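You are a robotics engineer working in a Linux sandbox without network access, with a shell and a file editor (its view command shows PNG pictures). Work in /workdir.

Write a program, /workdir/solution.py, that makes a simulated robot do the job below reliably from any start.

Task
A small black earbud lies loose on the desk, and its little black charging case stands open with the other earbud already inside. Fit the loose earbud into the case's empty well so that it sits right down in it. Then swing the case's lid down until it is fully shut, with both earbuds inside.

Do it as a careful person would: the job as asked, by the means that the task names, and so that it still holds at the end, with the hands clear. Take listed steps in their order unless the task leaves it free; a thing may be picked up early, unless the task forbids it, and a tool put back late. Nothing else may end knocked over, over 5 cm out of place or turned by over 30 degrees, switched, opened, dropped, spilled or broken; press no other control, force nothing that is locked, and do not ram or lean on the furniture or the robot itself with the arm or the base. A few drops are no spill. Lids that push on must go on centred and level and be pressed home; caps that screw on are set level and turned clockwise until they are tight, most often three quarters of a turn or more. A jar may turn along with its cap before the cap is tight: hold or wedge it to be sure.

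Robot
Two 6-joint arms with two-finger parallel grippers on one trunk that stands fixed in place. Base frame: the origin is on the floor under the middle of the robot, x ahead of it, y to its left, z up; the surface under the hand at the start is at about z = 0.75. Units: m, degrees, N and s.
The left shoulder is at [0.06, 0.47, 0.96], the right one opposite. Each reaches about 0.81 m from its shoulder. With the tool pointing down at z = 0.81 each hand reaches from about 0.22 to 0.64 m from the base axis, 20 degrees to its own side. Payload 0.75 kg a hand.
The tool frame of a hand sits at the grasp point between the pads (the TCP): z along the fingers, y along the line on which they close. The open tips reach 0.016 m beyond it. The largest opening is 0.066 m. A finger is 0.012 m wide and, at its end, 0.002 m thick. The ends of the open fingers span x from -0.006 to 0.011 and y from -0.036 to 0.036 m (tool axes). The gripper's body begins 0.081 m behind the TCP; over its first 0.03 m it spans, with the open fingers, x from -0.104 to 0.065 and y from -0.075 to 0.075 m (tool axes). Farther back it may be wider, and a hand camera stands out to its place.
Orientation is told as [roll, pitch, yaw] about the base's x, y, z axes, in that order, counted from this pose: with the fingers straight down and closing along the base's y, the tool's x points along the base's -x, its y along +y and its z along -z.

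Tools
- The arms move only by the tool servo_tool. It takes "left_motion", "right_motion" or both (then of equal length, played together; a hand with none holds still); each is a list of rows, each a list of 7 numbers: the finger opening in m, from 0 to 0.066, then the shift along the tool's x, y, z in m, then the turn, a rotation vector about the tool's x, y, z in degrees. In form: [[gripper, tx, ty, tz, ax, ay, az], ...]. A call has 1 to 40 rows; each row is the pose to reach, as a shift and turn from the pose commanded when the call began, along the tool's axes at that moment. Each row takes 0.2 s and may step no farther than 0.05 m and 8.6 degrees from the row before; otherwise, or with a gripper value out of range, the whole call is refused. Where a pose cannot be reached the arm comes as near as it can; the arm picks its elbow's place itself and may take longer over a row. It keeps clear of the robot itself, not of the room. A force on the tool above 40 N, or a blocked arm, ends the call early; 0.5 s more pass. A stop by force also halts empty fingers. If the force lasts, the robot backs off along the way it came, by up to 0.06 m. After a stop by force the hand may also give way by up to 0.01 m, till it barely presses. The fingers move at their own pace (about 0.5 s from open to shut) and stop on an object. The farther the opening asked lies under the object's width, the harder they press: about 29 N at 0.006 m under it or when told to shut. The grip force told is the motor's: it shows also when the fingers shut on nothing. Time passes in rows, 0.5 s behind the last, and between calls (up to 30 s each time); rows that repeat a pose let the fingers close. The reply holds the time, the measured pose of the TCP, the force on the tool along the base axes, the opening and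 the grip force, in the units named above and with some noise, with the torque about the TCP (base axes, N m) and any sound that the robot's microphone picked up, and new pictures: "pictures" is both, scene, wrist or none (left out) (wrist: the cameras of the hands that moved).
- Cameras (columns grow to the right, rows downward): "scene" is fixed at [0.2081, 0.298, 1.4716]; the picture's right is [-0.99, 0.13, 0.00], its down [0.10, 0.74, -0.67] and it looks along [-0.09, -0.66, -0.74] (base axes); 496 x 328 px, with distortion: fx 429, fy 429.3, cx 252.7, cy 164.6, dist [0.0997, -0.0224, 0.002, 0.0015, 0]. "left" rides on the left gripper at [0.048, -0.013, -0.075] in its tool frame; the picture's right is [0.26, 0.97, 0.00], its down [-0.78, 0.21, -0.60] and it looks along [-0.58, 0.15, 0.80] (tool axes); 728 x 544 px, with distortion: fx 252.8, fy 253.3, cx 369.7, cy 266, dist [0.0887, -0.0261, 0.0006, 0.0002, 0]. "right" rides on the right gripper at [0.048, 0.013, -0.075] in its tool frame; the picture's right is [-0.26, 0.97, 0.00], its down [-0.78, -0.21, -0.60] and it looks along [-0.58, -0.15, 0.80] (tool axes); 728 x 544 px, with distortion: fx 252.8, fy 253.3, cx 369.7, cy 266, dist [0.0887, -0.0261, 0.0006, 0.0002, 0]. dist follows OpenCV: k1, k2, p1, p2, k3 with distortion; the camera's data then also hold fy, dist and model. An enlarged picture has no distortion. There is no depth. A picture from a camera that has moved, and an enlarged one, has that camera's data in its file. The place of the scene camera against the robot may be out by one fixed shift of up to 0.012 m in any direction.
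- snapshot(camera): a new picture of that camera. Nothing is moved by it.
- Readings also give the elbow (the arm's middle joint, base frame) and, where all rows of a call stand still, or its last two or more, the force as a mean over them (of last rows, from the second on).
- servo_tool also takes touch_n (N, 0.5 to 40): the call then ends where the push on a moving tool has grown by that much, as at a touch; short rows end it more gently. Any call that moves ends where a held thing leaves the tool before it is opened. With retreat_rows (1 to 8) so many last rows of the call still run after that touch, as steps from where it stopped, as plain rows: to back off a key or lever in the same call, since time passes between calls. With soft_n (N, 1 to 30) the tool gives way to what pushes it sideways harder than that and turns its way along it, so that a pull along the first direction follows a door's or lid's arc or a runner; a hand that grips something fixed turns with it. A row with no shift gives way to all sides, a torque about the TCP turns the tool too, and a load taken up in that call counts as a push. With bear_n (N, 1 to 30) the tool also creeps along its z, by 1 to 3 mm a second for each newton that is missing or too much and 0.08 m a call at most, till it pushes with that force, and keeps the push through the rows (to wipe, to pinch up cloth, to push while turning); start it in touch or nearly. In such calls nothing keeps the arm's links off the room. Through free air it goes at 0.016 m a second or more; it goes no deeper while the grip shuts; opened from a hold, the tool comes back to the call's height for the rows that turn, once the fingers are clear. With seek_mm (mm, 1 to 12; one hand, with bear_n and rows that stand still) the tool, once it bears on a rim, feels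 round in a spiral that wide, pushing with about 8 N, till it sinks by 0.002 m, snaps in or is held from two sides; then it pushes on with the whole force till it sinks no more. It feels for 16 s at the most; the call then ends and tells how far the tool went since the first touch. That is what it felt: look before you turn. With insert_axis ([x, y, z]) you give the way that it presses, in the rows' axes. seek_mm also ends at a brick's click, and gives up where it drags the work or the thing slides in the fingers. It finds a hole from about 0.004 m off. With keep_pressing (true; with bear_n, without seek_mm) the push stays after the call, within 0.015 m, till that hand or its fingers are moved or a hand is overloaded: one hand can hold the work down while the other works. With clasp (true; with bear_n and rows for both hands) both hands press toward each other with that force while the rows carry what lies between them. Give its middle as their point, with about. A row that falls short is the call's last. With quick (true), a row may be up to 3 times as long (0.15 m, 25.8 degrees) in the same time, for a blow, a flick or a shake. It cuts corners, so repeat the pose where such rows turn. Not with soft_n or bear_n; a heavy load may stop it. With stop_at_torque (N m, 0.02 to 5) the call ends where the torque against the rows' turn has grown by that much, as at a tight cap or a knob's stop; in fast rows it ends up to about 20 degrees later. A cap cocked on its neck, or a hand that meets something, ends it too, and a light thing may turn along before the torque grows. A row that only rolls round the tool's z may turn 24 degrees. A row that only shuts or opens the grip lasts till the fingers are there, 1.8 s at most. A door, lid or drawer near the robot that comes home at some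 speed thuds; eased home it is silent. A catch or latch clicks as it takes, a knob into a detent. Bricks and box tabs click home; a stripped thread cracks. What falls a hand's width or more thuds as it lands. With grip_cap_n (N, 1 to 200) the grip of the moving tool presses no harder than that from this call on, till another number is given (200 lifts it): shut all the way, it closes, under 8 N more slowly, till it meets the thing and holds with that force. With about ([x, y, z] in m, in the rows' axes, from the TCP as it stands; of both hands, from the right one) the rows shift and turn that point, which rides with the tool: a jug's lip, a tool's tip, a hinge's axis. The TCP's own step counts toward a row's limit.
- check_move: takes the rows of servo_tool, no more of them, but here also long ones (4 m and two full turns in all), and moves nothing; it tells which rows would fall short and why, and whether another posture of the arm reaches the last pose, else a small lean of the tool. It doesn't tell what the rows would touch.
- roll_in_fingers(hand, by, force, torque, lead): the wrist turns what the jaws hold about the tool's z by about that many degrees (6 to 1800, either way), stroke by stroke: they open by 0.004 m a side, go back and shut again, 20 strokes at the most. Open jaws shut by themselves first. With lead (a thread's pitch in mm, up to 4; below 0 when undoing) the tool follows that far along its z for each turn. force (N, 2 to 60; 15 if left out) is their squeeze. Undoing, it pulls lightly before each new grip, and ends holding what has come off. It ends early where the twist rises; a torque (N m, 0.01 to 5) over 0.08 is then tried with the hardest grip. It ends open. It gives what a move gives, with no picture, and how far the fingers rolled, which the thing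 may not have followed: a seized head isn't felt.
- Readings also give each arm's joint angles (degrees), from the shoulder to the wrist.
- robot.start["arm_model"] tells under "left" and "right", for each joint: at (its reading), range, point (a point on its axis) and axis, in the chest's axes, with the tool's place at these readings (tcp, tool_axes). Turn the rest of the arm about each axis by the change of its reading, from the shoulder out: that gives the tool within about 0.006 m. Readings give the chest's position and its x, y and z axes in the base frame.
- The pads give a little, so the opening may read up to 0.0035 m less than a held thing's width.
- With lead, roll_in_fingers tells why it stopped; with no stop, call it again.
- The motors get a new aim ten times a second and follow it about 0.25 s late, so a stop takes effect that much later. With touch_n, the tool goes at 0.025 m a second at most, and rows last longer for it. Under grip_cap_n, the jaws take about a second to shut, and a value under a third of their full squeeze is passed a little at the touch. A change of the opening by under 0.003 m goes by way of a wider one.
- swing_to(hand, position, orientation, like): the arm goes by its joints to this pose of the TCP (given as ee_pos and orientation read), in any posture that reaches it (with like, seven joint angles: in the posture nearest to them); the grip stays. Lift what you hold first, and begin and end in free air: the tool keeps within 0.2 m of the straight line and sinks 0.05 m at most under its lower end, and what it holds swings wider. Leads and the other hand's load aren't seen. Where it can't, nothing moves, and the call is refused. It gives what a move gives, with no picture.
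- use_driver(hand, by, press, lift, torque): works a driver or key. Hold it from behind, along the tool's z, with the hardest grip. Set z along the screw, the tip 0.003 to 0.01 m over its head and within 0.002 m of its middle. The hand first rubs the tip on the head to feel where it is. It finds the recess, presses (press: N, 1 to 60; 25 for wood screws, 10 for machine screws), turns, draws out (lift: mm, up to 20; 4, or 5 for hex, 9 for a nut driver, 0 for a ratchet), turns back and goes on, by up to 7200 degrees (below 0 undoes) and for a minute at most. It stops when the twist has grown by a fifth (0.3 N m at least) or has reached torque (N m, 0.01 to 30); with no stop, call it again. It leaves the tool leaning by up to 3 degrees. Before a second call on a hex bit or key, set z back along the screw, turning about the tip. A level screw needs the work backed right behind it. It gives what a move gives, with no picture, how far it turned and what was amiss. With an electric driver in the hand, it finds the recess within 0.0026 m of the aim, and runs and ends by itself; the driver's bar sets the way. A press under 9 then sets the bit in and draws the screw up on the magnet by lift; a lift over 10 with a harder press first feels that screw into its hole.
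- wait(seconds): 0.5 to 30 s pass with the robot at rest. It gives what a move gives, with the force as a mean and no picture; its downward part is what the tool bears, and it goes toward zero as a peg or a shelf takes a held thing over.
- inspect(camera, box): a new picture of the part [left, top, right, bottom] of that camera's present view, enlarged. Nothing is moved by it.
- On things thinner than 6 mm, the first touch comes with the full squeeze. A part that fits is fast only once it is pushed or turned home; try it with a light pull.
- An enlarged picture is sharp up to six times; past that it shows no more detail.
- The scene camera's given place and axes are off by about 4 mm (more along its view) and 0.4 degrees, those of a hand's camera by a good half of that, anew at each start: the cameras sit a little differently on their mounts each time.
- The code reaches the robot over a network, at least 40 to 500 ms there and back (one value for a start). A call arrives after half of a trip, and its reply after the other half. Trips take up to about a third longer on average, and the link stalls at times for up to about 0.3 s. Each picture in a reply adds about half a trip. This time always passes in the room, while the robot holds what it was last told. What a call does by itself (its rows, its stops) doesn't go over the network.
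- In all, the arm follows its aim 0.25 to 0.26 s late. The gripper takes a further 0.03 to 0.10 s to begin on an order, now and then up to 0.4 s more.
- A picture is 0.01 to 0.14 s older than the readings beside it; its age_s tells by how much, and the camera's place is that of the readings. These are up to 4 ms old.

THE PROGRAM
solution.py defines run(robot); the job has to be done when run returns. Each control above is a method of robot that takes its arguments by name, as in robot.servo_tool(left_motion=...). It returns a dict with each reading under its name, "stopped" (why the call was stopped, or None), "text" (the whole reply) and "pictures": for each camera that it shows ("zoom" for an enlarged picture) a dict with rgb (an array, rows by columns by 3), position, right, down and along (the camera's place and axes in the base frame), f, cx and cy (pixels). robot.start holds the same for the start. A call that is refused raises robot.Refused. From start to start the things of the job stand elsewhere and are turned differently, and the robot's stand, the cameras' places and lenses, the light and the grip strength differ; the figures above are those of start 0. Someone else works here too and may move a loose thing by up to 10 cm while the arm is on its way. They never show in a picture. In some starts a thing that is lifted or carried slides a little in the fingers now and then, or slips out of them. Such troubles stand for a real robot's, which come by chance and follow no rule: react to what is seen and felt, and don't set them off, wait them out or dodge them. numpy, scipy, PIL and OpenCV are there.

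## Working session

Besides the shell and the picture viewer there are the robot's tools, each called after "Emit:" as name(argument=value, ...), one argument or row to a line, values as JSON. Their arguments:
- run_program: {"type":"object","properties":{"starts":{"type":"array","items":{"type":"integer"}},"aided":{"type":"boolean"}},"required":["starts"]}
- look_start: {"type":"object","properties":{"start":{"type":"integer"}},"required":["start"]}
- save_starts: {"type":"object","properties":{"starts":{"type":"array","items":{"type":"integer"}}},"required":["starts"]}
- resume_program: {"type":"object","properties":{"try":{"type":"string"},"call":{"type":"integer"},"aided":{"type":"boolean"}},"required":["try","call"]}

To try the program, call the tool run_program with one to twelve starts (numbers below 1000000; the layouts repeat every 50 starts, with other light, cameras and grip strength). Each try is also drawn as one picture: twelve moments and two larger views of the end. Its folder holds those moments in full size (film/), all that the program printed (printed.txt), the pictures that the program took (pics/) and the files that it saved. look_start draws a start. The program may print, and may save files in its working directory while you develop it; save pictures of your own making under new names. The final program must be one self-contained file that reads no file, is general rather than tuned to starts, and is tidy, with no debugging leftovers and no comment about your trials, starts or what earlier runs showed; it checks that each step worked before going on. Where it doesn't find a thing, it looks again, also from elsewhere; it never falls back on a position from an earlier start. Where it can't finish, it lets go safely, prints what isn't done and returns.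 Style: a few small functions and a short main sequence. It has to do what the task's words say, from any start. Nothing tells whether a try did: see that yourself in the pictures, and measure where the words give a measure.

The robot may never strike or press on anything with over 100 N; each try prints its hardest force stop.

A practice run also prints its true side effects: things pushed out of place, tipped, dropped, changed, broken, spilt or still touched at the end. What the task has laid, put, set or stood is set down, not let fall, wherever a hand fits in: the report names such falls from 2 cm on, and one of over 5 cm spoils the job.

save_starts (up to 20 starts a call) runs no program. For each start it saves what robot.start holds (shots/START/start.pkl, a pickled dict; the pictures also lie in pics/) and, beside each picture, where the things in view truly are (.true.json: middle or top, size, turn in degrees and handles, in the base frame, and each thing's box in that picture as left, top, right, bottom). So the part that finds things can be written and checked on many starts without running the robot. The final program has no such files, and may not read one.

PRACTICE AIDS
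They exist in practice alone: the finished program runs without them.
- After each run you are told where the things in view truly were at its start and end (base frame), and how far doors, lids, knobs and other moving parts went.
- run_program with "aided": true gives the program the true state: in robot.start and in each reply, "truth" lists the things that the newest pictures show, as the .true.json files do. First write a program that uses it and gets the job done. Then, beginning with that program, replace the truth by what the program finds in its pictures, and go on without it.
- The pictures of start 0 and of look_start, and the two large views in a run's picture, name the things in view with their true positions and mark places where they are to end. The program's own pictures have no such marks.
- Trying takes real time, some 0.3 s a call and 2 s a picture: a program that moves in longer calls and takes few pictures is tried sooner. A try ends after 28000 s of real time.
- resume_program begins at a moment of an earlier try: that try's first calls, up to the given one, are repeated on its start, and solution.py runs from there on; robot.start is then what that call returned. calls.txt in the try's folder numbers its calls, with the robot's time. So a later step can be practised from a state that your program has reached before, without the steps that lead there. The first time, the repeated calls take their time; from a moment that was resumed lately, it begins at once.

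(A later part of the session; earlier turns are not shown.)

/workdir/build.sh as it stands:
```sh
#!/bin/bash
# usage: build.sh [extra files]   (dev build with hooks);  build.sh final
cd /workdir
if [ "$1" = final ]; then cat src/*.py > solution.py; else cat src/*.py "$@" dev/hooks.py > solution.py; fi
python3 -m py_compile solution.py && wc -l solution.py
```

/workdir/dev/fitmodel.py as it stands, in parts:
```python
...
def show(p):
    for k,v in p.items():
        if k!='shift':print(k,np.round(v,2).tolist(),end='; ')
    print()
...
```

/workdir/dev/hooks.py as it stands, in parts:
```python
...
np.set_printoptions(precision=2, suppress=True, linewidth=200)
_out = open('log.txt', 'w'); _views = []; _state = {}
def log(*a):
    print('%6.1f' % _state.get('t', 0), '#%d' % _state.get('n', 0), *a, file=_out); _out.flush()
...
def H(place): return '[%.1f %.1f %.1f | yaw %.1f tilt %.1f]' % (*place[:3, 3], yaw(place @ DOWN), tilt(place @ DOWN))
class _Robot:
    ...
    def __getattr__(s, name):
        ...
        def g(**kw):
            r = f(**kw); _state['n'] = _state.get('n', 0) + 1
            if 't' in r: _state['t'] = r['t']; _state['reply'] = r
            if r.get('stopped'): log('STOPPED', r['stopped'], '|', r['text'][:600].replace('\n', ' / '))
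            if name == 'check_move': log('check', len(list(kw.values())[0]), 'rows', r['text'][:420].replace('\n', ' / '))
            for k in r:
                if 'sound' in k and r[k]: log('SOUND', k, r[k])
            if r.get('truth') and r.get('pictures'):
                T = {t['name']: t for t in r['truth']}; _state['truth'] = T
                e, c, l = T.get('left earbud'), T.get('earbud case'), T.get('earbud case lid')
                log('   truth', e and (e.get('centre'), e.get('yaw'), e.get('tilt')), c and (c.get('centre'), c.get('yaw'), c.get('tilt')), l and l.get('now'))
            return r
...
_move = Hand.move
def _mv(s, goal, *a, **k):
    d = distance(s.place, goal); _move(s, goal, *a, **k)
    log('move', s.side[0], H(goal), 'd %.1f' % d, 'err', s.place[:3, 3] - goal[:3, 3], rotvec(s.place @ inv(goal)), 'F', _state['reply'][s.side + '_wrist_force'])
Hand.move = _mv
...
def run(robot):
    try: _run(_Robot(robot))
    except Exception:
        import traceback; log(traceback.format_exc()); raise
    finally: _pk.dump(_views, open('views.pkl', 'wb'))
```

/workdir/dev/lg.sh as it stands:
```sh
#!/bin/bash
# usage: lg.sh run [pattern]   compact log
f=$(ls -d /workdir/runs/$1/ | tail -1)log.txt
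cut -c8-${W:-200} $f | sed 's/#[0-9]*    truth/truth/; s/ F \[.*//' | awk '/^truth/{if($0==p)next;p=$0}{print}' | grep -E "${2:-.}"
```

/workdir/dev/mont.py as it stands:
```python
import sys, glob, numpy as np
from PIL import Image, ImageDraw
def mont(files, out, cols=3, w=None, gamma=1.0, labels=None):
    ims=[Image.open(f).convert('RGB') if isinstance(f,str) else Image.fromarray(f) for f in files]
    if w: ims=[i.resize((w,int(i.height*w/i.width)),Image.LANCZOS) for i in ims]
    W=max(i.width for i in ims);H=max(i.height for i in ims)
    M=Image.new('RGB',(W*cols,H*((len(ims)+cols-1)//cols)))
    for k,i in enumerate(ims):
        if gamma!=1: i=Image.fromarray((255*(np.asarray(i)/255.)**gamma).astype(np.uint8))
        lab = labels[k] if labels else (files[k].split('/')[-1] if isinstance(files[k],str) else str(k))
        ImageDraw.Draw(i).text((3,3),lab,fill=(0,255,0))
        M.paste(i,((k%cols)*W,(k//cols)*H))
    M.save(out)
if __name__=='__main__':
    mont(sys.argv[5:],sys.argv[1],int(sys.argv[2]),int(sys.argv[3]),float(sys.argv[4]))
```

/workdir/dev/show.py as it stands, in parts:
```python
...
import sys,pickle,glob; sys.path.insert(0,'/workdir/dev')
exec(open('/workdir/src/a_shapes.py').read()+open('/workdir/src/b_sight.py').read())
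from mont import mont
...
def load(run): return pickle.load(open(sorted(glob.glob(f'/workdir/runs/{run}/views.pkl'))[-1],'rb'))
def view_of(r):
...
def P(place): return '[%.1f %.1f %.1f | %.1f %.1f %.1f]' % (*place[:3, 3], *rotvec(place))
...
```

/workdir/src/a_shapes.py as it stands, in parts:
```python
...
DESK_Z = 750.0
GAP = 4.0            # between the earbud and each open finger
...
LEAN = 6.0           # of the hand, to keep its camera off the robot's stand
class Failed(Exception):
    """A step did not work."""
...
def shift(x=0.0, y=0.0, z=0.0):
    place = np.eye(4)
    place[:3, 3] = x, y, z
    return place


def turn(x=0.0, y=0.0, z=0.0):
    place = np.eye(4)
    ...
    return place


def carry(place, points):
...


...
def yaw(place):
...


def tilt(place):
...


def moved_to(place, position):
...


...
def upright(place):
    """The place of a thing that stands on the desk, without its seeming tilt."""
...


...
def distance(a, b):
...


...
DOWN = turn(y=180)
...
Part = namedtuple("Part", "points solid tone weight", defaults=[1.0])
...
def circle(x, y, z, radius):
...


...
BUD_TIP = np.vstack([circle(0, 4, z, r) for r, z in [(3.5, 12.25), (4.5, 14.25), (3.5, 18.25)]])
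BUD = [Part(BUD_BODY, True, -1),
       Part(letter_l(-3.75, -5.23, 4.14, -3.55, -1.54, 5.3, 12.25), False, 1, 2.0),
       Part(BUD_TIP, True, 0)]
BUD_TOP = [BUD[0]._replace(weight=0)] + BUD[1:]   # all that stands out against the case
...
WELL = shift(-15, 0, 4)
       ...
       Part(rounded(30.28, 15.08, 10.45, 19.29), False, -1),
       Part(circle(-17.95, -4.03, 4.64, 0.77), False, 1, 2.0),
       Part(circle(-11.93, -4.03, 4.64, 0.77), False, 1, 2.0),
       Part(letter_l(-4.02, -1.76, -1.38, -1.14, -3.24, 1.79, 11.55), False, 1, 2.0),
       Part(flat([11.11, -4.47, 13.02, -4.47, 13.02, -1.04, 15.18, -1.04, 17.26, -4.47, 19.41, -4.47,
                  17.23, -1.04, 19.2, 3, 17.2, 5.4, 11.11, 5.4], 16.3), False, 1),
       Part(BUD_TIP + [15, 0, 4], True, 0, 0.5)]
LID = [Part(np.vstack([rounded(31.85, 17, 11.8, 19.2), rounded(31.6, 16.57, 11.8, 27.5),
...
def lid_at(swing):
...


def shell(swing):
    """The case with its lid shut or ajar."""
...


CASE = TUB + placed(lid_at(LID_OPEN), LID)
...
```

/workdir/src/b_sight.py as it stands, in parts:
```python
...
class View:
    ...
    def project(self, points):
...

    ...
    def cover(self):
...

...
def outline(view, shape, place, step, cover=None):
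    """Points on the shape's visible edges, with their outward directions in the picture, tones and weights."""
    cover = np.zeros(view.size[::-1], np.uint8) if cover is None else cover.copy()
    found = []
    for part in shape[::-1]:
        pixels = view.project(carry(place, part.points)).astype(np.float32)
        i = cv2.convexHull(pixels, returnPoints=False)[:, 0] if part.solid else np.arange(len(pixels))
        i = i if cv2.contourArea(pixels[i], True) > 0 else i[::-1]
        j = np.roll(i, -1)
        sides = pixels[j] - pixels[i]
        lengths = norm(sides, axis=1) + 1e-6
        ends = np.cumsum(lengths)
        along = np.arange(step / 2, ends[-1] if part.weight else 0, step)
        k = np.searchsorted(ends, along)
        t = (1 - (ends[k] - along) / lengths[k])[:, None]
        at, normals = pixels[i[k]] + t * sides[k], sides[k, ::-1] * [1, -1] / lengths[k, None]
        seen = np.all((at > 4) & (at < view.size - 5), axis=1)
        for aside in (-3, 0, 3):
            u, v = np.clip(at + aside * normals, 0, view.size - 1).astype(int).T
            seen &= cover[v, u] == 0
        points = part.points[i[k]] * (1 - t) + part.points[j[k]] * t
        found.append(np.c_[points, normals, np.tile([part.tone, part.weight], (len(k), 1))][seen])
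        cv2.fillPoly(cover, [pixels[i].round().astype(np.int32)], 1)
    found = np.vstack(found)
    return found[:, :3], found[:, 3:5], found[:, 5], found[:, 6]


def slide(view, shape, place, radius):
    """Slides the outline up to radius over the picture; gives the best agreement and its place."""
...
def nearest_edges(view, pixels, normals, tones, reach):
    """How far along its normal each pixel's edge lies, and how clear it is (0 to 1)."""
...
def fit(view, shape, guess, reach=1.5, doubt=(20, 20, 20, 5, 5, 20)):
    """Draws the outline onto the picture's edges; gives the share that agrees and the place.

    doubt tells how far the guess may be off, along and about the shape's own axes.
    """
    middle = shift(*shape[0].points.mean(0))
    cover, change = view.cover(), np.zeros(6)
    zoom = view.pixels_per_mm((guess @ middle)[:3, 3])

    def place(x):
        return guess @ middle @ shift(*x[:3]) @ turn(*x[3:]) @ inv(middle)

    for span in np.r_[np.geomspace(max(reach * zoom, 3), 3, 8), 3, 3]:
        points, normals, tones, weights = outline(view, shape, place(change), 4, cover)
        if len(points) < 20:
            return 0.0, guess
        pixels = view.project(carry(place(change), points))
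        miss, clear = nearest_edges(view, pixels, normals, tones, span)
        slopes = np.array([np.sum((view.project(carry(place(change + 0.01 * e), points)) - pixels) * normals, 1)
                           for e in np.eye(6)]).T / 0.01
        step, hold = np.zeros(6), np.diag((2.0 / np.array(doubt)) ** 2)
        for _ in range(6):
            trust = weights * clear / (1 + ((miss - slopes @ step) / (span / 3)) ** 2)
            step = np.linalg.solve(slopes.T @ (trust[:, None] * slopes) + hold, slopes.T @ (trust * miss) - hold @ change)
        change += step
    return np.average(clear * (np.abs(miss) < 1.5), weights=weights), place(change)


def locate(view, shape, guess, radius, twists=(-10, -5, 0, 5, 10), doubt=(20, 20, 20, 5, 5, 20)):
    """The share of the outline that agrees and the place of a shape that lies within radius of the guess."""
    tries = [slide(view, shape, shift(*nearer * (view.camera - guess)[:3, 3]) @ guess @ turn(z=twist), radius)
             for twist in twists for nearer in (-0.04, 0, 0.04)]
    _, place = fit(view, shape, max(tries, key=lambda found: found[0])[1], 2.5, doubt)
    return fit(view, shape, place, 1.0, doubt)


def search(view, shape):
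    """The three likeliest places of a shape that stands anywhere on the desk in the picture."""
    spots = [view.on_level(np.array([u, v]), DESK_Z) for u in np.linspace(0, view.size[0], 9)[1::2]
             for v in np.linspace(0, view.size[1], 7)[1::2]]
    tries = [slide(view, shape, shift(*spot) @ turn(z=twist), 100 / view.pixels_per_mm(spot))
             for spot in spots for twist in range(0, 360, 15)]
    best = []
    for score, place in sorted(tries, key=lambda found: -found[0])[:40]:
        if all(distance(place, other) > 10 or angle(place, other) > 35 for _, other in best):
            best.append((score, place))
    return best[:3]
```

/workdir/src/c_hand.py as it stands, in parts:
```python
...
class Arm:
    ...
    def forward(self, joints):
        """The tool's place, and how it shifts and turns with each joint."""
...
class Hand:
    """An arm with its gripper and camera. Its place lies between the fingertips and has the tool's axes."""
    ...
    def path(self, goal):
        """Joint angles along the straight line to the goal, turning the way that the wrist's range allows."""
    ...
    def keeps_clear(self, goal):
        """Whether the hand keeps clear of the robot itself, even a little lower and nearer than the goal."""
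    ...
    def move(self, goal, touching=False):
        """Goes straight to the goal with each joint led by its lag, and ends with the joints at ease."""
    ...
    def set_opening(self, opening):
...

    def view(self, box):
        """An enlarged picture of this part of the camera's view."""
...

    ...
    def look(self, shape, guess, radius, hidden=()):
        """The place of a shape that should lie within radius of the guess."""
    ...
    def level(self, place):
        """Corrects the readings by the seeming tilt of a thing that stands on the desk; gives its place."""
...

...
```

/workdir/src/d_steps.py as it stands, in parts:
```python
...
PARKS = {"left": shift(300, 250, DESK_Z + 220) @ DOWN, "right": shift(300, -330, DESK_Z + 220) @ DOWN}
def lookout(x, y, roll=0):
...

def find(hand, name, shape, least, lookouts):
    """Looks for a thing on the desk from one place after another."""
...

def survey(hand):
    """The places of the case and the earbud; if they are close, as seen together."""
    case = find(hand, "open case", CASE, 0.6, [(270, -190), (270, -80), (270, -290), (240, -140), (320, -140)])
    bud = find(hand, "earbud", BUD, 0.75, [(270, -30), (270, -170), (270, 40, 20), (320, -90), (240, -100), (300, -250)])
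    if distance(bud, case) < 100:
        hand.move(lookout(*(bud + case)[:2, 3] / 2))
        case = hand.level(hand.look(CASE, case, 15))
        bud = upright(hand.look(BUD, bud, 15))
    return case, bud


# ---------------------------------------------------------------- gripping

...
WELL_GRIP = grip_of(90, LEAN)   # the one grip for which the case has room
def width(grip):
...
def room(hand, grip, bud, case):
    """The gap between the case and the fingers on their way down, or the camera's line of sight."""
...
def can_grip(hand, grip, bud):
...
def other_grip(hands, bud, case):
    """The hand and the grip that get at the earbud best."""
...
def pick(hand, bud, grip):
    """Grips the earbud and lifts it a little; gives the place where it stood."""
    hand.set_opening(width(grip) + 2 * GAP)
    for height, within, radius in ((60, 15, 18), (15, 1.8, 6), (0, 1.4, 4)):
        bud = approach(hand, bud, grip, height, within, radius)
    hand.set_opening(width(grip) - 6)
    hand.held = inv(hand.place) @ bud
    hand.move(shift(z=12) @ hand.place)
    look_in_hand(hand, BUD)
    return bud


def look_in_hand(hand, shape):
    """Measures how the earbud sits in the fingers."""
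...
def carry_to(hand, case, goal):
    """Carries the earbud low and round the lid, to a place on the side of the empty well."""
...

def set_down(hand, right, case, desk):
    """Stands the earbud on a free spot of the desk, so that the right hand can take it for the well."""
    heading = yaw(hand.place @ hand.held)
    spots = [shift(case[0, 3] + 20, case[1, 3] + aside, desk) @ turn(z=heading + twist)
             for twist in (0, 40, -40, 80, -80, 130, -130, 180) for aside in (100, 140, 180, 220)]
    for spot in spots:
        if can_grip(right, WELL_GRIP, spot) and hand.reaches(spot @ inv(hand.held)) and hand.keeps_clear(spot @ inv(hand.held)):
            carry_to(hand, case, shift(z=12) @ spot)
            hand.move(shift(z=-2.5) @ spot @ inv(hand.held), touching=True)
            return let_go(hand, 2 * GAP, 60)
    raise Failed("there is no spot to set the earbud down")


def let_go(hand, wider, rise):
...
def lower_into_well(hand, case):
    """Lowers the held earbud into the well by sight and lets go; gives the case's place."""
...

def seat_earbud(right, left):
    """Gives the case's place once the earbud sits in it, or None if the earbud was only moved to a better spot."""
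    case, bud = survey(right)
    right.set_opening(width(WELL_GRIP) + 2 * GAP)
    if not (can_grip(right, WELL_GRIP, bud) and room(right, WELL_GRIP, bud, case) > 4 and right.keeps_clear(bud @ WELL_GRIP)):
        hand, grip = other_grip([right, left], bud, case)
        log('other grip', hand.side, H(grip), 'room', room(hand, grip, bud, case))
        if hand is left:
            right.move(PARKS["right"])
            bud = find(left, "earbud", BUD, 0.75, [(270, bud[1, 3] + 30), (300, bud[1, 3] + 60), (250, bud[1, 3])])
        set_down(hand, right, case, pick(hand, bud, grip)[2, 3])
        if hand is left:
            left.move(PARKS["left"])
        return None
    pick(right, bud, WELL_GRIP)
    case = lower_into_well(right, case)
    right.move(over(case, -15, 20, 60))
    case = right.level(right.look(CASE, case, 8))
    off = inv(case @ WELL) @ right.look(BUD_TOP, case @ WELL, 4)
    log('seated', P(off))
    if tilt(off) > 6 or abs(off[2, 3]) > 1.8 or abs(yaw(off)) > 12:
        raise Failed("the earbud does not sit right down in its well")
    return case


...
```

```bash
cd /workdir; grep -h -i "sound\|click" runs/*/log.txt runs/*/printed.txt | cut -c1-300 | head; dev/lg.sh 016_start12 | cut -c1-150 | head -60; ls runs/016_start12/pics
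```

```text
#1 move l [300.0 250.0 985.0 | yaw 0.0 tilt 0.0] d 271.6 err [-1.23  0.85 -0.5 ] [-0.2  0.1 -0.2]
#2 opening 66 -> 66.10000000000001 0.0 [281.7 -306.5 991.2 | yaw 0.1 tilt 0.3]
#3 move r [270.0 -170.0 900.0 | yaw 0.0 tilt 15.0] d 164.6 err [-0.06 -0.93 -1.53] [-0.48  0.    0.03]
truth ([0.281, -0.005, 0.759], -43.0, 0) ([0.28, -0.15, 0.759], -90.0, 0) 105.0
#4 locate v0 4 share 0.84 [268.1 -171.2 893.4 | -0.0 -164.9 0.7] vs guess [0.6 0.2 5.2 | -0.0 0.0 0.0]
#5 search v1 7 4.4s 0.43 [281.8 -158.4 750.0 | -0.0 -0.0 -90.0] 0.42 [281.7 -156.1 750.0 | 0.0 0.0 90.0] 0.35 [292.0 -158.2 750.0 | 0.0 0.0 120.0]
#5 locate v2 8 share 0.80 [284.9 -156.1 741.0 | 0.5 -1.4 -82.1] vs guess [-2.3 3.1 -9.0 | 1.2 -0.6 7.9]
#5 locate v3 8 share 0.48 [283.5 -156.3 749.7 | -4.8 -2.0 97.3] vs guess [-0.2 -1.8 -0.3 | -4.2 1.8 7.4]
#5 locate v4 8 share 0.22 [290.8 -152.9 753.5 | 3.3 -4.7 130.0] vs guess [5.2 -1.6 3.5 | -1.9 -4.1 10.1]
#6 locate v5 8 share 0.78 [285.3 -156.2 741.7 | 0.4 -2.1 -82.5] vs guess [0.1 0.4 0.6 | 0.4 -0.6 -0.4]
#7 move r [296.5 -152.1 816.7 | yaw 7.5 tilt 6.0] d 84.3 err [ 0.46 -0.35 -1.83] [-0.18  0.29  0.18]
#8 locate v6 8 share 0.78 [283.5 -156.4 742.6 | -0.4 -0.9 -81.7] vs guess [2.7 1.6 0.8 | 0.2 -0.8 0.8]
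#9 opening 12 -> 12.4 0.1 [296.9 -152.2 815.1 | yaw 7.7 tilt 6.4]
#10 move r [332.6 -148.3 804.6 | yaw 8.3 tilt 6.0] d 37.4 err [ 0.66 -1.06  0.38] [-0.15  0.05 -0.27]
#11 locate v7 8 share 0.74 [283.5 -160.8 742.6 | -0.4 -0.6 -81.9] vs guess [5.3 -0.4 0.0 | 0.1 -0.7 -0.2]
#12 move r [330.8 -153.3 782.7 | yaw 8.1 tilt 6.0] d 22.3 err [ 0.2   0.78 -0.49] [ 0.04 -0.04 -0.14]
#13 move r [321.9 -154.6 783.5 | yaw 8.1 tilt 6.0] d 9.4 err [-0.67  0.01 -1.82] [0.02 0.14 0.17]
#13 swing 105 
truth ([0.281, -0.005, 0.759], -43.0, 0) ([0.278, -0.15, 0.759], -90.0, 0) 99.2
#15 move r [317.9 -155.2 786.1 | yaw 8.1 tilt 6.0] d 5.4 err [-0.4  -0.97 -1.06] [-0.09  0.23  0.28]
#15 swing 95 
truth ([0.281, -0.005, 0.759], -43.0, 0) ([0.278, -0.15, 0.759], -90.0, 0) 94.1
#17 move r [313.5 -155.8 787.9 | yaw 8.1 tilt 6.0] d 5.0 err [-0.11  0.05 -0.4 ] [-0.15 -0.08  0.08]
#17 swing 85 
truth ([0.281, -0.005, 0.759], -43.0, 0) ([0.277, -0.15, 0.759], -90.0, 0) 86.7
#19 move r [306.5 -156.8 789.1 | yaw 8.1 tilt 6.0] d 7.0 err [ 1.01  0.31 -0.03] [-0.05 -0.16 -0.13]
#19 swing 70 
truth ([0.281, -0.005, 0.759], -43.0, 0) ([0.277, -0.15, 0.759], -90.0, 0) 73.9
#21 move r [299.5 -157.8 788.4 | yaw 8.1 tilt 6.0] d 7.8 err [-0.17  1.39  1.64] [ 0.24 -0.03  0.14]
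#21 swing 55 
truth ([0.281, -0.005, 0.759], -43.0, 0) ([0.277, -0.15, 0.759], -90.0, 0) 58.2
#23 move r [292.8 -158.7 786.0 | yaw 8.1 tilt 6.0] d 7.6 err [ 1.29  0.72 -0.19] [ 0.14 -0.03 -0.05]
#23 swing 40 
truth ([0.281, -0.005, 0.759], -43.0, 0) ([0.277, -0.15, 0.759], -90.0, 0) 42.4
#25 move r [287.0 -159.6 781.8 | yaw 8.1 tilt 6.0] d 7.8 err [ 0.25 -0.5  -0.04] [0.03 0.05 0.07]
#25 swing 25 
truth ([0.281, -0.005, 0.759], -43.0, 0) ([0.277, -0.151, 0.759], -90.0, 0) 24.0
#27 move r [283.0 -160.1 777.1 | yaw 8.1 tilt 6.0] d 6.2 err [-0.86 -0.78 -0.83] [-0.19  0.13 -0.21]
#27 swing 12 
truth ([0.281, -0.005, 0.759], -43.0, 0) ([0.277, -0.151, 0.759], -90.0, 0) 0.1
#29 move r [280.9 -160.4 773.4 | yaw 8.1 tilt 6.0] d 3.1 err [-0.48 -0.04  1.39] [-0.06 -0.06 -0.13]
#29 swing 3 
truth ([0.281, -0.005, 0.759], -43.0, 0) ([0.277, -0.151, 0.759], -90.0, 0) -0.0
#31 move r [279.5 -160.6 769.8 | yaw 8.1 tilt 6.0] d 4.7 err [1.19 0.68 4.74] [ 0.28 -0.31 -0.17]
#31 swing -5 
truth ([0.281, -0.005, 0.759], -43.0, 0) ([0.278, -0.15, 0.759], -90.0, 0) -0.0
#32 t: 53.3
_pos: [0.3018, 0.2505, 1.0005]
ientation: [-0.3, -0.1, -0.2]
ist_force: [0.1, 0.7, 0.1]
ist_torque: [0.0, -0.01, 0.0]
ening: 0.0659
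ipper_force: 0.1
int angles: [42.2, -5.1, 0.0, 107.4, 0.2, 77.5, 41.9]
bow: [0.085, 0.4473, 1.2637]
e_pos: [0.2857, -0.1595, 0.7953]
rientation: [-1.7, 4.3, 7.8]
rist_force: [-3.0, -6.1, 2.5]
rist_torque: [0.27, -0.24, 0.03]
pening: 0.0123
000_left.json
000_left.png
000_right.json
000_right.png
000_scene.json
000_scene.png
005_zoom.json
005_zoom.png
006_zoom.json
006_zoom.png
007_zoom.json
007_zoom.png
010_zoom.json
010_zoom.png
014_zoom.json
014_zoom.png
018_zoom.json
018_zoom.png
020_zoom.json
020_zoom.png
023_zoom.json
023_zoom.png
025_zoom.json
025_zoom.png
028_zoom.json
028_zoom.png
030_zoom.json
030_zoom.png
033_zoom.json
033_zoom.png
035_zoom.json
035_zoom.png
038_zoom.json
038_zoom.png
040_zoom.json
040_zoom.png
044_zoom.json
044_zoom.png
047_zoom.json
047_zoom.png
```

```bash
cd /workdir; python3 - <<'E'
p='src/a_shapes.py'; s=open(p).read()
s=s.replace('''       Part(circle(-17.95, -4.03, 4.64, 0.77), False, 1, 2.0),
       Part(circle(-11.93, -4.03, 4.64, 0.77), False, 1, 2.0),
''','')
s=s.replace('''17.23, -1.04, 19.2, 3, 17.2, 5.4, 11.11, 5.4], 16.3), False, 1),
       Part(BUD_TIP + [15, 0, 4], True, 0, 0.5)]''','''17.23, -1.04, 19.2, 3, 17.2, 5.4, 11.11, 5.4], 16.3), False, 1, 0.7),
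       Part(BUD_TIP + [15, 0, 4], True, 0, 0.0)]''')
open(p,'w').write(s)
p='src/b_sight.py'; s=open(p).read()
old=s[s.index('    tries = [slide(view, shape, shift(*nearer'):s.index('def search(')]
new='''    found = []
    for nearer in (0, -0.04, 0.04):
        start = shift(*nearer * (view.camera - guess)[:3, 3]) @ guess
        _, place = best_of(slide(view, shape, start @ turn(z=twist), radius) for twist in twists)
        _, place = fit(view, shape, place, 2.5, doubt)
        found.append(fit(view, shape, place, 1.0, doubt))
    return best_of(found)


'''
s=s.replace(old,new)
s=s.replace('def locate(','''def best_of(finds):
    return max(finds, key=lambda found: found[0])


def locate(''')
open(p,'w').write(s)
E
cat > /tmp/t1.py <<'E'
import sys,time; sys.argv=['x']; __name__='x'
exec(open('/workdir/dev/show.py').read())
for run in ['018_start0','015_start12']:
    V=load(run)
    for i,r in enumerate(V[:50]):
        if r['kind']=='locate' and len(r['shape'])in(8,3) and r['res'][0]>0.5:
            v,shape=view_of(r)
            if len(shape)==8: shape=CASE
            t=time.process_time(); a=locate(v,shape,r['guess'],5)
            print(run,'%2d'%i,len(shape),'%.2f -> %.2f'%(r['res'][0],a[0]),P(inv(r['res'][1])@a[1]),'%.2fs'%(time.process_time()-t))
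E
python3 /tmp/t1.py
```

```text
018_start0  2 6 0.82 -> 0.80 [0.0 -0.1 -0.1 | -0.2 -0.1 0.1] 0.57s
018_start0  5 6 0.81 -> 0.78 [-0.1 -0.0 -0.2 | -0.1 0.1 0.1] 1.50s
018_start0  8 6 0.81 -> 0.83 [0.2 -0.0 -0.3 | -0.3 -0.2 0.0] 1.28s
018_start0 11 6 0.81 -> 0.79 [0.1 -0.0 -0.1 | -0.1 -0.1 0.0] 1.48s
018_start0 12 6 0.78 -> 0.76 [0.0 -0.0 -0.1 | -0.1 -0.1 -0.0] 1.23s
018_start0 14 3 0.94 -> 0.96 [-0.1 -0.1 -0.5 | -0.1 0.4 0.3] 0.55s
018_start0 15 3 0.62 -> 0.63 [-0.0 0.1 0.3 | 0.8 0.0 -0.4] 0.40s
018_start0 17 3 0.87 -> 0.85 [-0.0 -0.0 -0.2 | 0.0 0.0 0.0] 0.54s
018_start0 18 6 0.76 -> 0.76 [0.0 -0.0 -0.1 | -0.1 -0.1 0.0] 1.11s
018_start0 19 3 0.90 -> 0.91 [0.0 0.0 -0.1 | 0.0 -0.1 0.0] 0.57s
018_start0 20 3 0.85 -> 0.21 [0.7 8.7 -11.7 | 3.3 2.5 -13.7] 0.58s
018_start0 21 3 0.90 -> 0.89 [0.0 0.0 -0.0 | 0.0 -0.0 0.0] 0.93s
018_start0 22 3 0.90 -> 0.90 [0.0 0.0 -0.0 | 0.0 -0.1 -0.0] 0.81s
018_start0 23 3 0.91 -> 0.90 [-0.0 0.0 0.0 | 0.0 0.0 -0.0] 0.97s
018_start0 24 3 0.92 -> 0.91 [-0.0 0.0 -0.0 | 0.0 0.0 -0.0] 0.90s
018_start0 25 3 0.91 -> 0.90 [0.0 0.0 -0.0 | 0.0 -0.0 -0.0] 0.59s
018_start0 26 3 0.92 -> 0.92 [-0.0 0.0 -0.0 | 0.0 0.0 0.0] 0.97s
018_start0 27 3 0.90 -> 0.90 [0.0 0.0 -0.0 | 0.0 -0.0 0.0] 0.84s
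018_start0 28 3 0.91 -> 0.90 [-0.0 0.0 -0.0 | 0.0 0.0 -0.0] 0.75s
018_start0 29 3 0.95 -> 0.95 [0.0 0.0 0.0 | 0.0 -0.0 -0.0] 0.82s
018_start0 30 3 0.96 -> 0.96 [0.0 0.0 -0.0 | 0.0 -0.0 0.0] 0.89s
018_start0 31 6 0.80 -> 0.78 [0.1 -0.0 -0.1 | -0.2 -0.0 0.1] 1.05s
018_start0 32 6 0.88 -> 0.88 [0.0 0.0 -0.0 | 0.1 -0.0 0.0] 1.08s
018_start0 33 3 0.94 -> 0.95 [0.0 -0.1 0.0 | -0.3 -0.0 -0.0] 0.91s
018_start0 34 6 0.86 -> 0.86 [-0.0 -0.0 -0.0 | -0.0 -0.0 -0.0] 1.43s
018_start0 35 3 0.95 -> 0.95 [0.0 0.0 0.0 | 0.1 -0.1 -0.0] 0.85s
018_start0 36 6 0.87 -> 0.88 [-0.0 0.0 -0.0 | 0.0 0.0 -0.0] 1.15s
018_start0 37 3 0.98 -> 0.99 [0.0 -0.0 0.0 | -0.1 -0.0 -0.0] 0.73s
018_start0 38 6 0.59 -> 0.63 [-0.0 0.0 0.0 | 0.0 0.0 0.0] 0.99s
018_start0 39 6 0.60 -> 0.63 [-0.0 0.0 0.0 | 0.1 0.1 0.0] 0.97s
018_start0 41 6 0.74 -> 0.76 [-0.0 -0.0 -0.1 | -0.1 0.1 0.1] 0.65s
018_start0 44 6 0.53 -> 0.79 [2.7 -0.3 8.9 | 1.1 -6.4 -0.4] 1.00s
018_start0 46 6 0.76 -> 0.80 [-0.0 -0.0 0.2 | 0.0 0.0 0.1] 0.90s
018_start0 49 6 0.72 -> 0.78 [0.0 0.0 0.0 | 0.0 0.0 0.0] 1.55s
015_start12  2 6 0.84 -> 0.82 [0.0 -0.1 -0.3 | -0.3 -0.1 0.1] 0.82s
015_start12  5 6 0.77 -> 0.74 [-0.0 -0.0 -0.0 | -0.1 0.0 0.0] 1.14s
015_start12  7 3 0.90 -> 0.90 [-0.1 -0.1 1.1 | -0.4 -0.0 0.2] 0.47s
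015_start12  8 3 0.57 -> 0.56 [0.1 0.2 -1.4 | 0.0 -0.2 3.6] 0.49s
015_start12  9 3 0.63 -> 0.66 [-0.0 -0.4 0.4 | -0.4 -0.6 0.8] 0.41s
015_start12 10 3 0.92 -> 0.92 [0.0 0.0 -0.2 | 0.1 -0.1 -0.0] 0.43s
015_start12 11 3 0.93 -> 0.93 [0.0 0.0 -0.0 | 0.1 -0.0 0.0] 0.51s
015_start12 12 3 0.92 -> 0.92 [0.0 0.0 0.0 | 0.0 -0.0 0.0] 0.70s
015_start12 13 3 0.96 -> 0.95 [0.0 0.0 -0.0 | 0.0 -0.1 -0.0] 0.88s
015_start12 14 3 0.92 -> 0.92 [-0.0 0.0 -0.0 | 0.0 0.0 -0.0] 0.82s
015_start12 15 3 0.96 -> 0.96 [-0.0 0.0 -0.0 | 0.0 0.0 0.0] 0.91s
015_start12 16 6 0.72 -> 0.45 [5.7 -5.1 -5.7 | -6.5 0.4 0.0] 0.96s
015_start12 17 3 0.97 -> 0.97 [-0.0 0.0 -0.0 | 0.0 0.0 0.0] 1.21s
015_start12 18 6 0.53 -> 0.76 [1.7 0.3 -3.4 | -0.4 -0.1 0.0] 1.13s
015_start12 19 3 0.89 -> 0.88 [-0.0 0.0 -0.0 | 0.0 0.1 0.0] 0.81s
015_start12 20 6 0.81 -> 0.80 [0.0 0.0 -0.0 | 0.1 -0.0 -0.0] 0.98s
015_start12 21 3 0.90 -> 0.90 [0.0 0.0 -0.0 | 0.0 -0.0 0.0] 0.61s
015_start12 22 6 0.81 -> 0.85 [0.0 0.0 -0.0 | 0.1 -0.1 -0.0] 0.77s
015_start12 23 3 0.87 -> 0.86 [-0.0 0.0 0.0 | 0.0 0.0 0.0] 0.55s
015_start12 24 6 0.83 -> 0.86 [0.0 0.0 -0.0 | 0.1 -0.1 -0.0] 0.72s
015_start12 25 3 0.87 -> 0.87 [0.0 0.0 -0.0 | 0.0 -0.0 -0.0] 0.86s
015_start12 26 6 0.81 -> 0.84 [0.0 0.0 -0.0 | 0.1 -0.1 -0.0] 0.62s
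015_start12 27 3 0.88 -> 0.87 [0.0 0.0 -0.0 | -0.0 -0.0 -0.0] 0.85s
015_start12 28 6 0.82 -> 0.85 [0.0 0.0 0.0 | 0.1 -0.1 -0.0] 0.83s
015_start12 29 3 0.76 -> 0.76 [-0.0 0.0 -0.0 | -0.0 0.2 0.1] 0.78s
015_start12 30 6 0.78 -> 0.83 [0.0 0.0 -0.0 | 0.1 -0.1 -0.0] 0.90s
015_start12 31 3 0.72 -> 0.70 [-0.0 -0.0 -0.0 | -0.1 0.0 -0.0] 0.54s
```

```bash
cd /workdir; cat > dev/miss.py <<'E'
"""usage: miss.py run v.. : colours outline points by agreement"""
import sys; args=sys.argv[1:]; sys.argv=['x']; __name__='x'
exec(open('/workdir/dev/show.py').read())
V=load(args[0]); ims=[];labs=[]
for k in args[1:]:
    r=V[int(k)]; v,shape=view_of(r); place=r['res'][1]
    img=np.ascontiguousarray((255*(v.picture['rgb']/255.)**0.65).astype(np.uint8))
    pts,n,t,w=outline(v,shape,place,5,v.cover()); px=v.project(carry(place,pts))
    m,c=nearest_edges(v,px,n,t,3)
    for p,mm,cc,nn in zip(px,m,c,n):
        col=(0,0,255) if cc<0.5 else (0,255,0) if abs(mm)<1.5 else (255,0,0) if mm>0 else (255,0,255)
        cv2.circle(img,tuple(np.round(p*8).astype(int)),10,col,-1,cv2.LINE_AA,3)
    ims.append(img); labs.append('v%s %.2f'%(k,r['res'][0]))
mont(ims,'/tmp/m.png',2,700,1.0,labs)
E
python3 dev/miss.py 018_start0 38 49
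```

```text
(no output)
```

View /tmp/m.png

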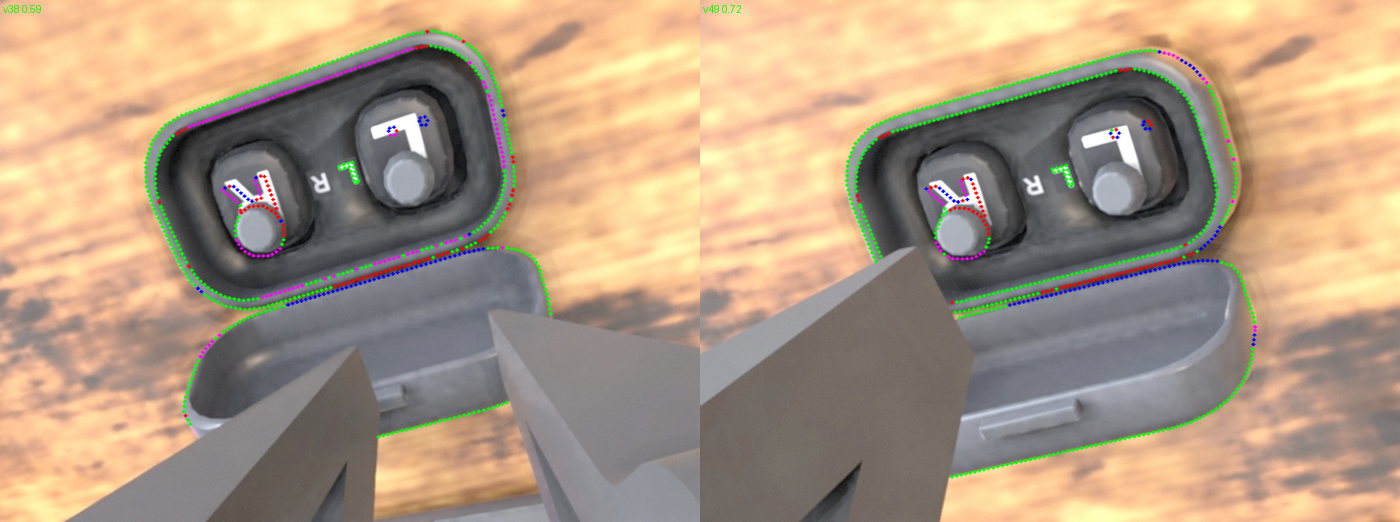

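```bash
cd /workdir; python3 - <<'E'
p='src/b_sight.py'; s=open(p).read()
s=s.replace("return np.average(clear * (np.abs(miss) < 1.5), weights=weights), place(change)","return np.average(clear * (np.abs(miss) < np.clip(0.4 * zoom, 1.5, 2.2)), weights=weights), place(change)")
s=s.replace('''        found.append(fit(view, shape, place, 1.0, doubt))
''','''        found.append(fit(view, shape, place, 1.0, doubt))
        if found[-1][0] > 0.8:
            break
''')
open(p,'w').write(s)
E
cat > /tmp/t1.py <<'E'
import sys,time; sys.argv=['x']; __name__='x'
exec(open('/workdir/dev/show.py').read())
for run in ['018_start0','015_start12']:
    V=load(run); out=[]
    for i,r in enumerate(V[:78]):
        if r['kind']=='locate' and len(r['shape'])in(8,3):
            v,shape=view_of(r)
            if len(shape)==8: shape=CASE
            a=fit(v,shape,r['res'][1],1.0)
            out.append('%d/%d:%.2f>%.2f'%(i,len(shape),r['res'][0],a[0]))
    print(run,' '.join(out))
E
python3 /tmp/t1.py
```

```text
018_start0 2/6:0.82>0.80 3/6:0.40>0.41 4/6:0.33>0.34 5/6:0.81>0.82 8/6:0.81>0.83 9/6:0.45>0.48 10/6:0.29>0.31 11/6:0.81>0.84 12/6:0.78>0.80 14/3:0.94>0.98 15/3:0.62>0.66 16/3:0.46>0.54 17/3:0.87>0.89 18/6:0.76>0.82 19/3:0.90>0.97 20/3:0.85>0.91 21/3:0.90>0.92 22/3:0.90>0.92 23/3:0.91>0.92 24/3:0.92>0.94 25/3:0.91>0.92 26/3:0.92>0.94 27/3:0.90>0.93 28/3:0.91>0.93 29/3:0.95>0.97 30/3:0.96>0.97 31/6:0.80>0.81 32/6:0.88>0.92 33/3:0.94>0.96 34/6:0.86>0.90 35/3:0.95>0.96 36/6:0.87>0.92 37/3:0.98>1.00 38/6:0.59>0.71 39/6:0.60>0.72 41/6:0.74>0.77 42/6:0.41>0.42 43/6:0.44>0.48 44/6:0.53>0.64 46/6:0.76>0.80 47/6:0.48>0.50 48/6:0.40>0.45 49/6:0.72>0.80 51/3:0.49>0.51 52/3:0.39>0.47 53/3:0.47>0.41 55/3:0.43>0.43 56/3:0.46>0.43 57/3:0.52>0.52 59/3:0.51>0.55 60/3:0.38>0.37 61/3:0.66>0.64 62/3:0.33>0.45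 64/3:0.42>0.43 65/3:0.34>0.43 66/3:0.35>0.36 68/3:0.50>0.45 69/3:0.52>0.52 70/3:0.32>0.34 72/3:0.49>0.47 73/3:0.46>0.51 74/3:0.52>0.60 76/6:0.76>0.79 77/6:0.36>0.37
015_start12 2/6:0.84>0.82 3/6:0.44>0.51 4/6:0.27>0.25 5/6:0.77>0.81 7/3:0.90>0.88 8/3:0.57>0.49 9/3:0.63>0.63 10/3:0.92>0.96 11/3:0.93>0.96 12/3:0.92>0.96 13/3:0.96>0.97 14/3:0.92>0.94 15/3:0.96>0.97 16/6:0.72>0.76 17/3:0.97>0.98 18/6:0.53>0.63 19/3:0.89>0.90 20/6:0.81>0.83 21/3:0.90>0.91 22/6:0.81>0.89 23/3:0.87>0.87 24/6:0.83>0.89 25/3:0.87>0.88 26/6:0.81>0.88 27/3:0.88>0.89 28/6:0.82>0.90 29/3:0.76>0.78 30/6:0.78>0.84 31/3:0.72>0.77
```

```bash
cd /workdir; python3 - <<'E'
p='src/d_steps.py'; s=open(p).read()
a=s.index('def survey(hand):'); b=s.index('# ---------------------------------------------------------------- gripping')
s=s[:a]+'''def find_case(hand):
    return find(hand, "open case", CASE, 0.65, [(270, -190), (270, -80), (270, -290), (240, -140), (320, -140)])


def find_earbud(hand, case):
    """The places of the case and the loose earbud; if they are close, as seen together."""
    bud = find(hand, "earbud", BUD, 0.75, [(270, -30), (270, -170), (270, 40, 20), (320, -90), (240, -100), (300, -250)])
    if distance(bud, case) < 100:
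        hand.move(lookout(*(bud + case)[:2, 3] / 2))
        case = hand.level(hand.look(CASE, case, 15))
        bud = upright(hand.look(BUD, bud, 15))
    return case, bud


def over(case, x, y, z):
    return case @ shift(x, y, z) @ turn(z=90) @ turn(y=LEAN) @ DOWN


def look_into(hand, case):
    """The case's place, and that of the earbud in the well's axes, or None if it is not there."""
    hand.move(over(case, -15, 20, 60))
    case = hand.level(hand.look(CASE, case, 12))
    share, bud = locate(hand.view_of(BUD_TOP, case @ WELL, 8), BUD_TOP, case @ WELL, 6)
    log('in well', '%.2f' % share, P(inv(case @ WELL) @ bud))
    return case, inv(case @ WELL) @ bud if share > 0.65 else None


'''+s[b:]
a=s.index('def seat_earbud(right, left):')
s=s[:a]+'''def move_earbud(right, left, case):
    """Takes the loose earbud to its well or, if the right hand cannot grip it for that, to a better spot."""
    case, bud = find_earbud(right, case)
    right.set_opening(width(WELL_GRIP) + 2 * GAP)
    if can_grip(right, WELL_GRIP, bud) and room(right, WELL_GRIP, bud, case) > 4 and right.keeps_clear(bud @ WELL_GRIP):
        pick(right, bud, WELL_GRIP)
        return lower_into_well(right, case)
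    hand, grip = other_grip([right, left], bud, case)
    log('other grip', hand.side, H(grip), 'room', room(hand, grip, bud, case))
    if hand is left:
        right.move(PARKS["right"])
        bud = find(left, "earbud", BUD, 0.75, [(270, bud[1, 3] + 30), (300, bud[1, 3] + 60), (250, bud[1, 3])])
    pick(hand, bud, grip)
    set_down(hand, right, case)
    if hand is left:
        left.move(PARKS["left"])
    return case


def withdraw(hand):
    """Puts back what the hand holds and lifts it clear."""
    if hand.held is not None:
        hand.move(moved_to(hand.place @ hand.held, (shift(z=26) @ hand.origin)[:3, 3]) @ inv(hand.held))
        stand(hand, shift(*hand.origin[:3, 3]) @ turn(z=yaw(hand.place @ hand.held)))
    elif hand.place[2, 3] < DESK_Z + 70:
        hand.move(shift(z=60) @ hand.place)
    if hand.side == "left" and distance(hand.place, PARKS["left"]) > 20:
        hand.move(PARKS["left"])


def seat_earbud(right, left):
    """Gives the case's place once the earbud is seen to sit right down in its well."""
    case = None
    for _ in range(7):
        try:
            case, off = look_into(right, find_case(right) if case is None else case)
            if off is None:
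                case = move_earbud(right, left, case)
            elif tilt(off) < 6 and abs(off[2, 3]) < 1.8:
                return case
            else:
                raise Failed("not seated")
        except Failed as trouble:
            log('FAILED', trouble); print('FAILED', trouble)
            case = None
            withdraw(right)
            withdraw(left)
    raise Failed("the earbud does not sit in its well")


def shut_lid(hand, case):
    """Pushes the lid over from behind with the fingertips and presses it home."""
    hand.set_opening(12)
    hand.move(over(case, 0, 50, 62))
    hand.move(over(case, 0, 48, 42))
    for swing in (100, 88, 72, 54, 36, 18, -4):
        _, y, z = carry(lid_at(swing), [0, -10, 29.4])
        hand.move(over(case, 0, y + 5, z), touching=swing < 20)
    hand.move(shift(z=25) @ hand.place)
    hand.set_opening(66)
    for k, spot in enumerate([(-40, -10, 50), (0, -15, 50)]):
        hand.move(over(case, *spot))
        view = hand.view_of(CASE, case, 10)
        log('lid', [round(locate(view, shell(swing), case, 10, doubt=(20, 20, 20, 1, 1, 20))[0], 2) for swing in (0, 5, 10, 20)])


def run(robot):
    right, left = Hand(robot, "right"), Hand(robot, "left")
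    left.move(PARKS["left"])
    try:
        shut_lid(right, seat_earbud(right, left))
    except Failed as trouble:
        print("NOT DONE", trouble)
    withdraw(right)
'''
s=s.replace('''    hand.set_opening(width(grip) - 6)
    hand.held = inv(hand.place) @ bud
    hand.move(shift(z=12) @ hand.place)
    look_in_hand(hand, BUD)
    return bud
''','''    hand.set_opening(width(grip) - 6)
    hand.held, hand.origin = inv(hand.place) @ bud, bud
    hand.move(shift(z=12) @ hand.place)
    look_in_hand(hand, BUD)
''').replace('''"""Grips the earbud and lifts it a little; gives the place where it stood."""''','''"""Grips the earbud and lifts it a little."""''')
s=s.replace('def set_down(hand, right, case, desk):','''def stand(hand, spot):
    """Stands the held earbud on the desk and lets go."""
    hand.move(shift(z=10) @ spot @ inv(hand.held))
    hand.move(shift(z=-2.5) @ spot @ inv(hand.held), touching=True)
    let_go(hand, 2 * GAP, 60)


def set_down(hand, right, case):''').replace('case[1, 3] + aside, desk)','case[1, 3] + aside, hand.origin[2, 3])')
s=s.replace('''            carry_to(hand, case, shift(z=12) @ spot)
            hand.move(shift(z=-2.5) @ spot @ inv(hand.held), touching=True)
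            return let_go(hand, 2 * GAP, 60)''','''            carry_to(hand, case, shift(z=16) @ spot)
            return stand(hand, spot)''')
open(p,'w').write(s)
p='dev/hooks.py'; s=open(p).read()
s=s.replace('''    d = distance(s.place, goal); _move(s, goal, *a, **k)
''','''    d = distance(s.place, goal); way = s.path(goal); _move(s, goal, *a, **k)
    _moves.append(dict(side=s.side, start=way[0], a=way[-2], b=way[-1], got=s.joints.copy(), touching=bool(k.get('touching')), t=_state.get('t'), J=s.arm.forward(s.joints)[1],
                       lag=s.arm.lag(way[-1], 1.0) - s.arm.lag(way[-1])))
''').replace("_views = [];","_views = []; _moves = [];").replace("finally: _pk.dump(_views, open('views.pkl', 'wb'))","finally: _pk.dump(_views, open('views.pkl', 'wb')); _pk.dump(_moves, open('moves.pkl', 'wb'))")
s=s.replace("            for k in r:\n                if 'sound' in k and r[k]: log('SOUND', k, r[k])\n","""            for line in r.get('text', '').split('\\n'):
                if any(w in line.lower() for w in ('sound', 'click', 'thud', 'heard', 'slip', 'slid')) and not line.startswith('truth'): log('SOUND', line[:200])
""")
open(p,'w').write(s)
E
./build.sh
```

```text
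860 solution.py
```

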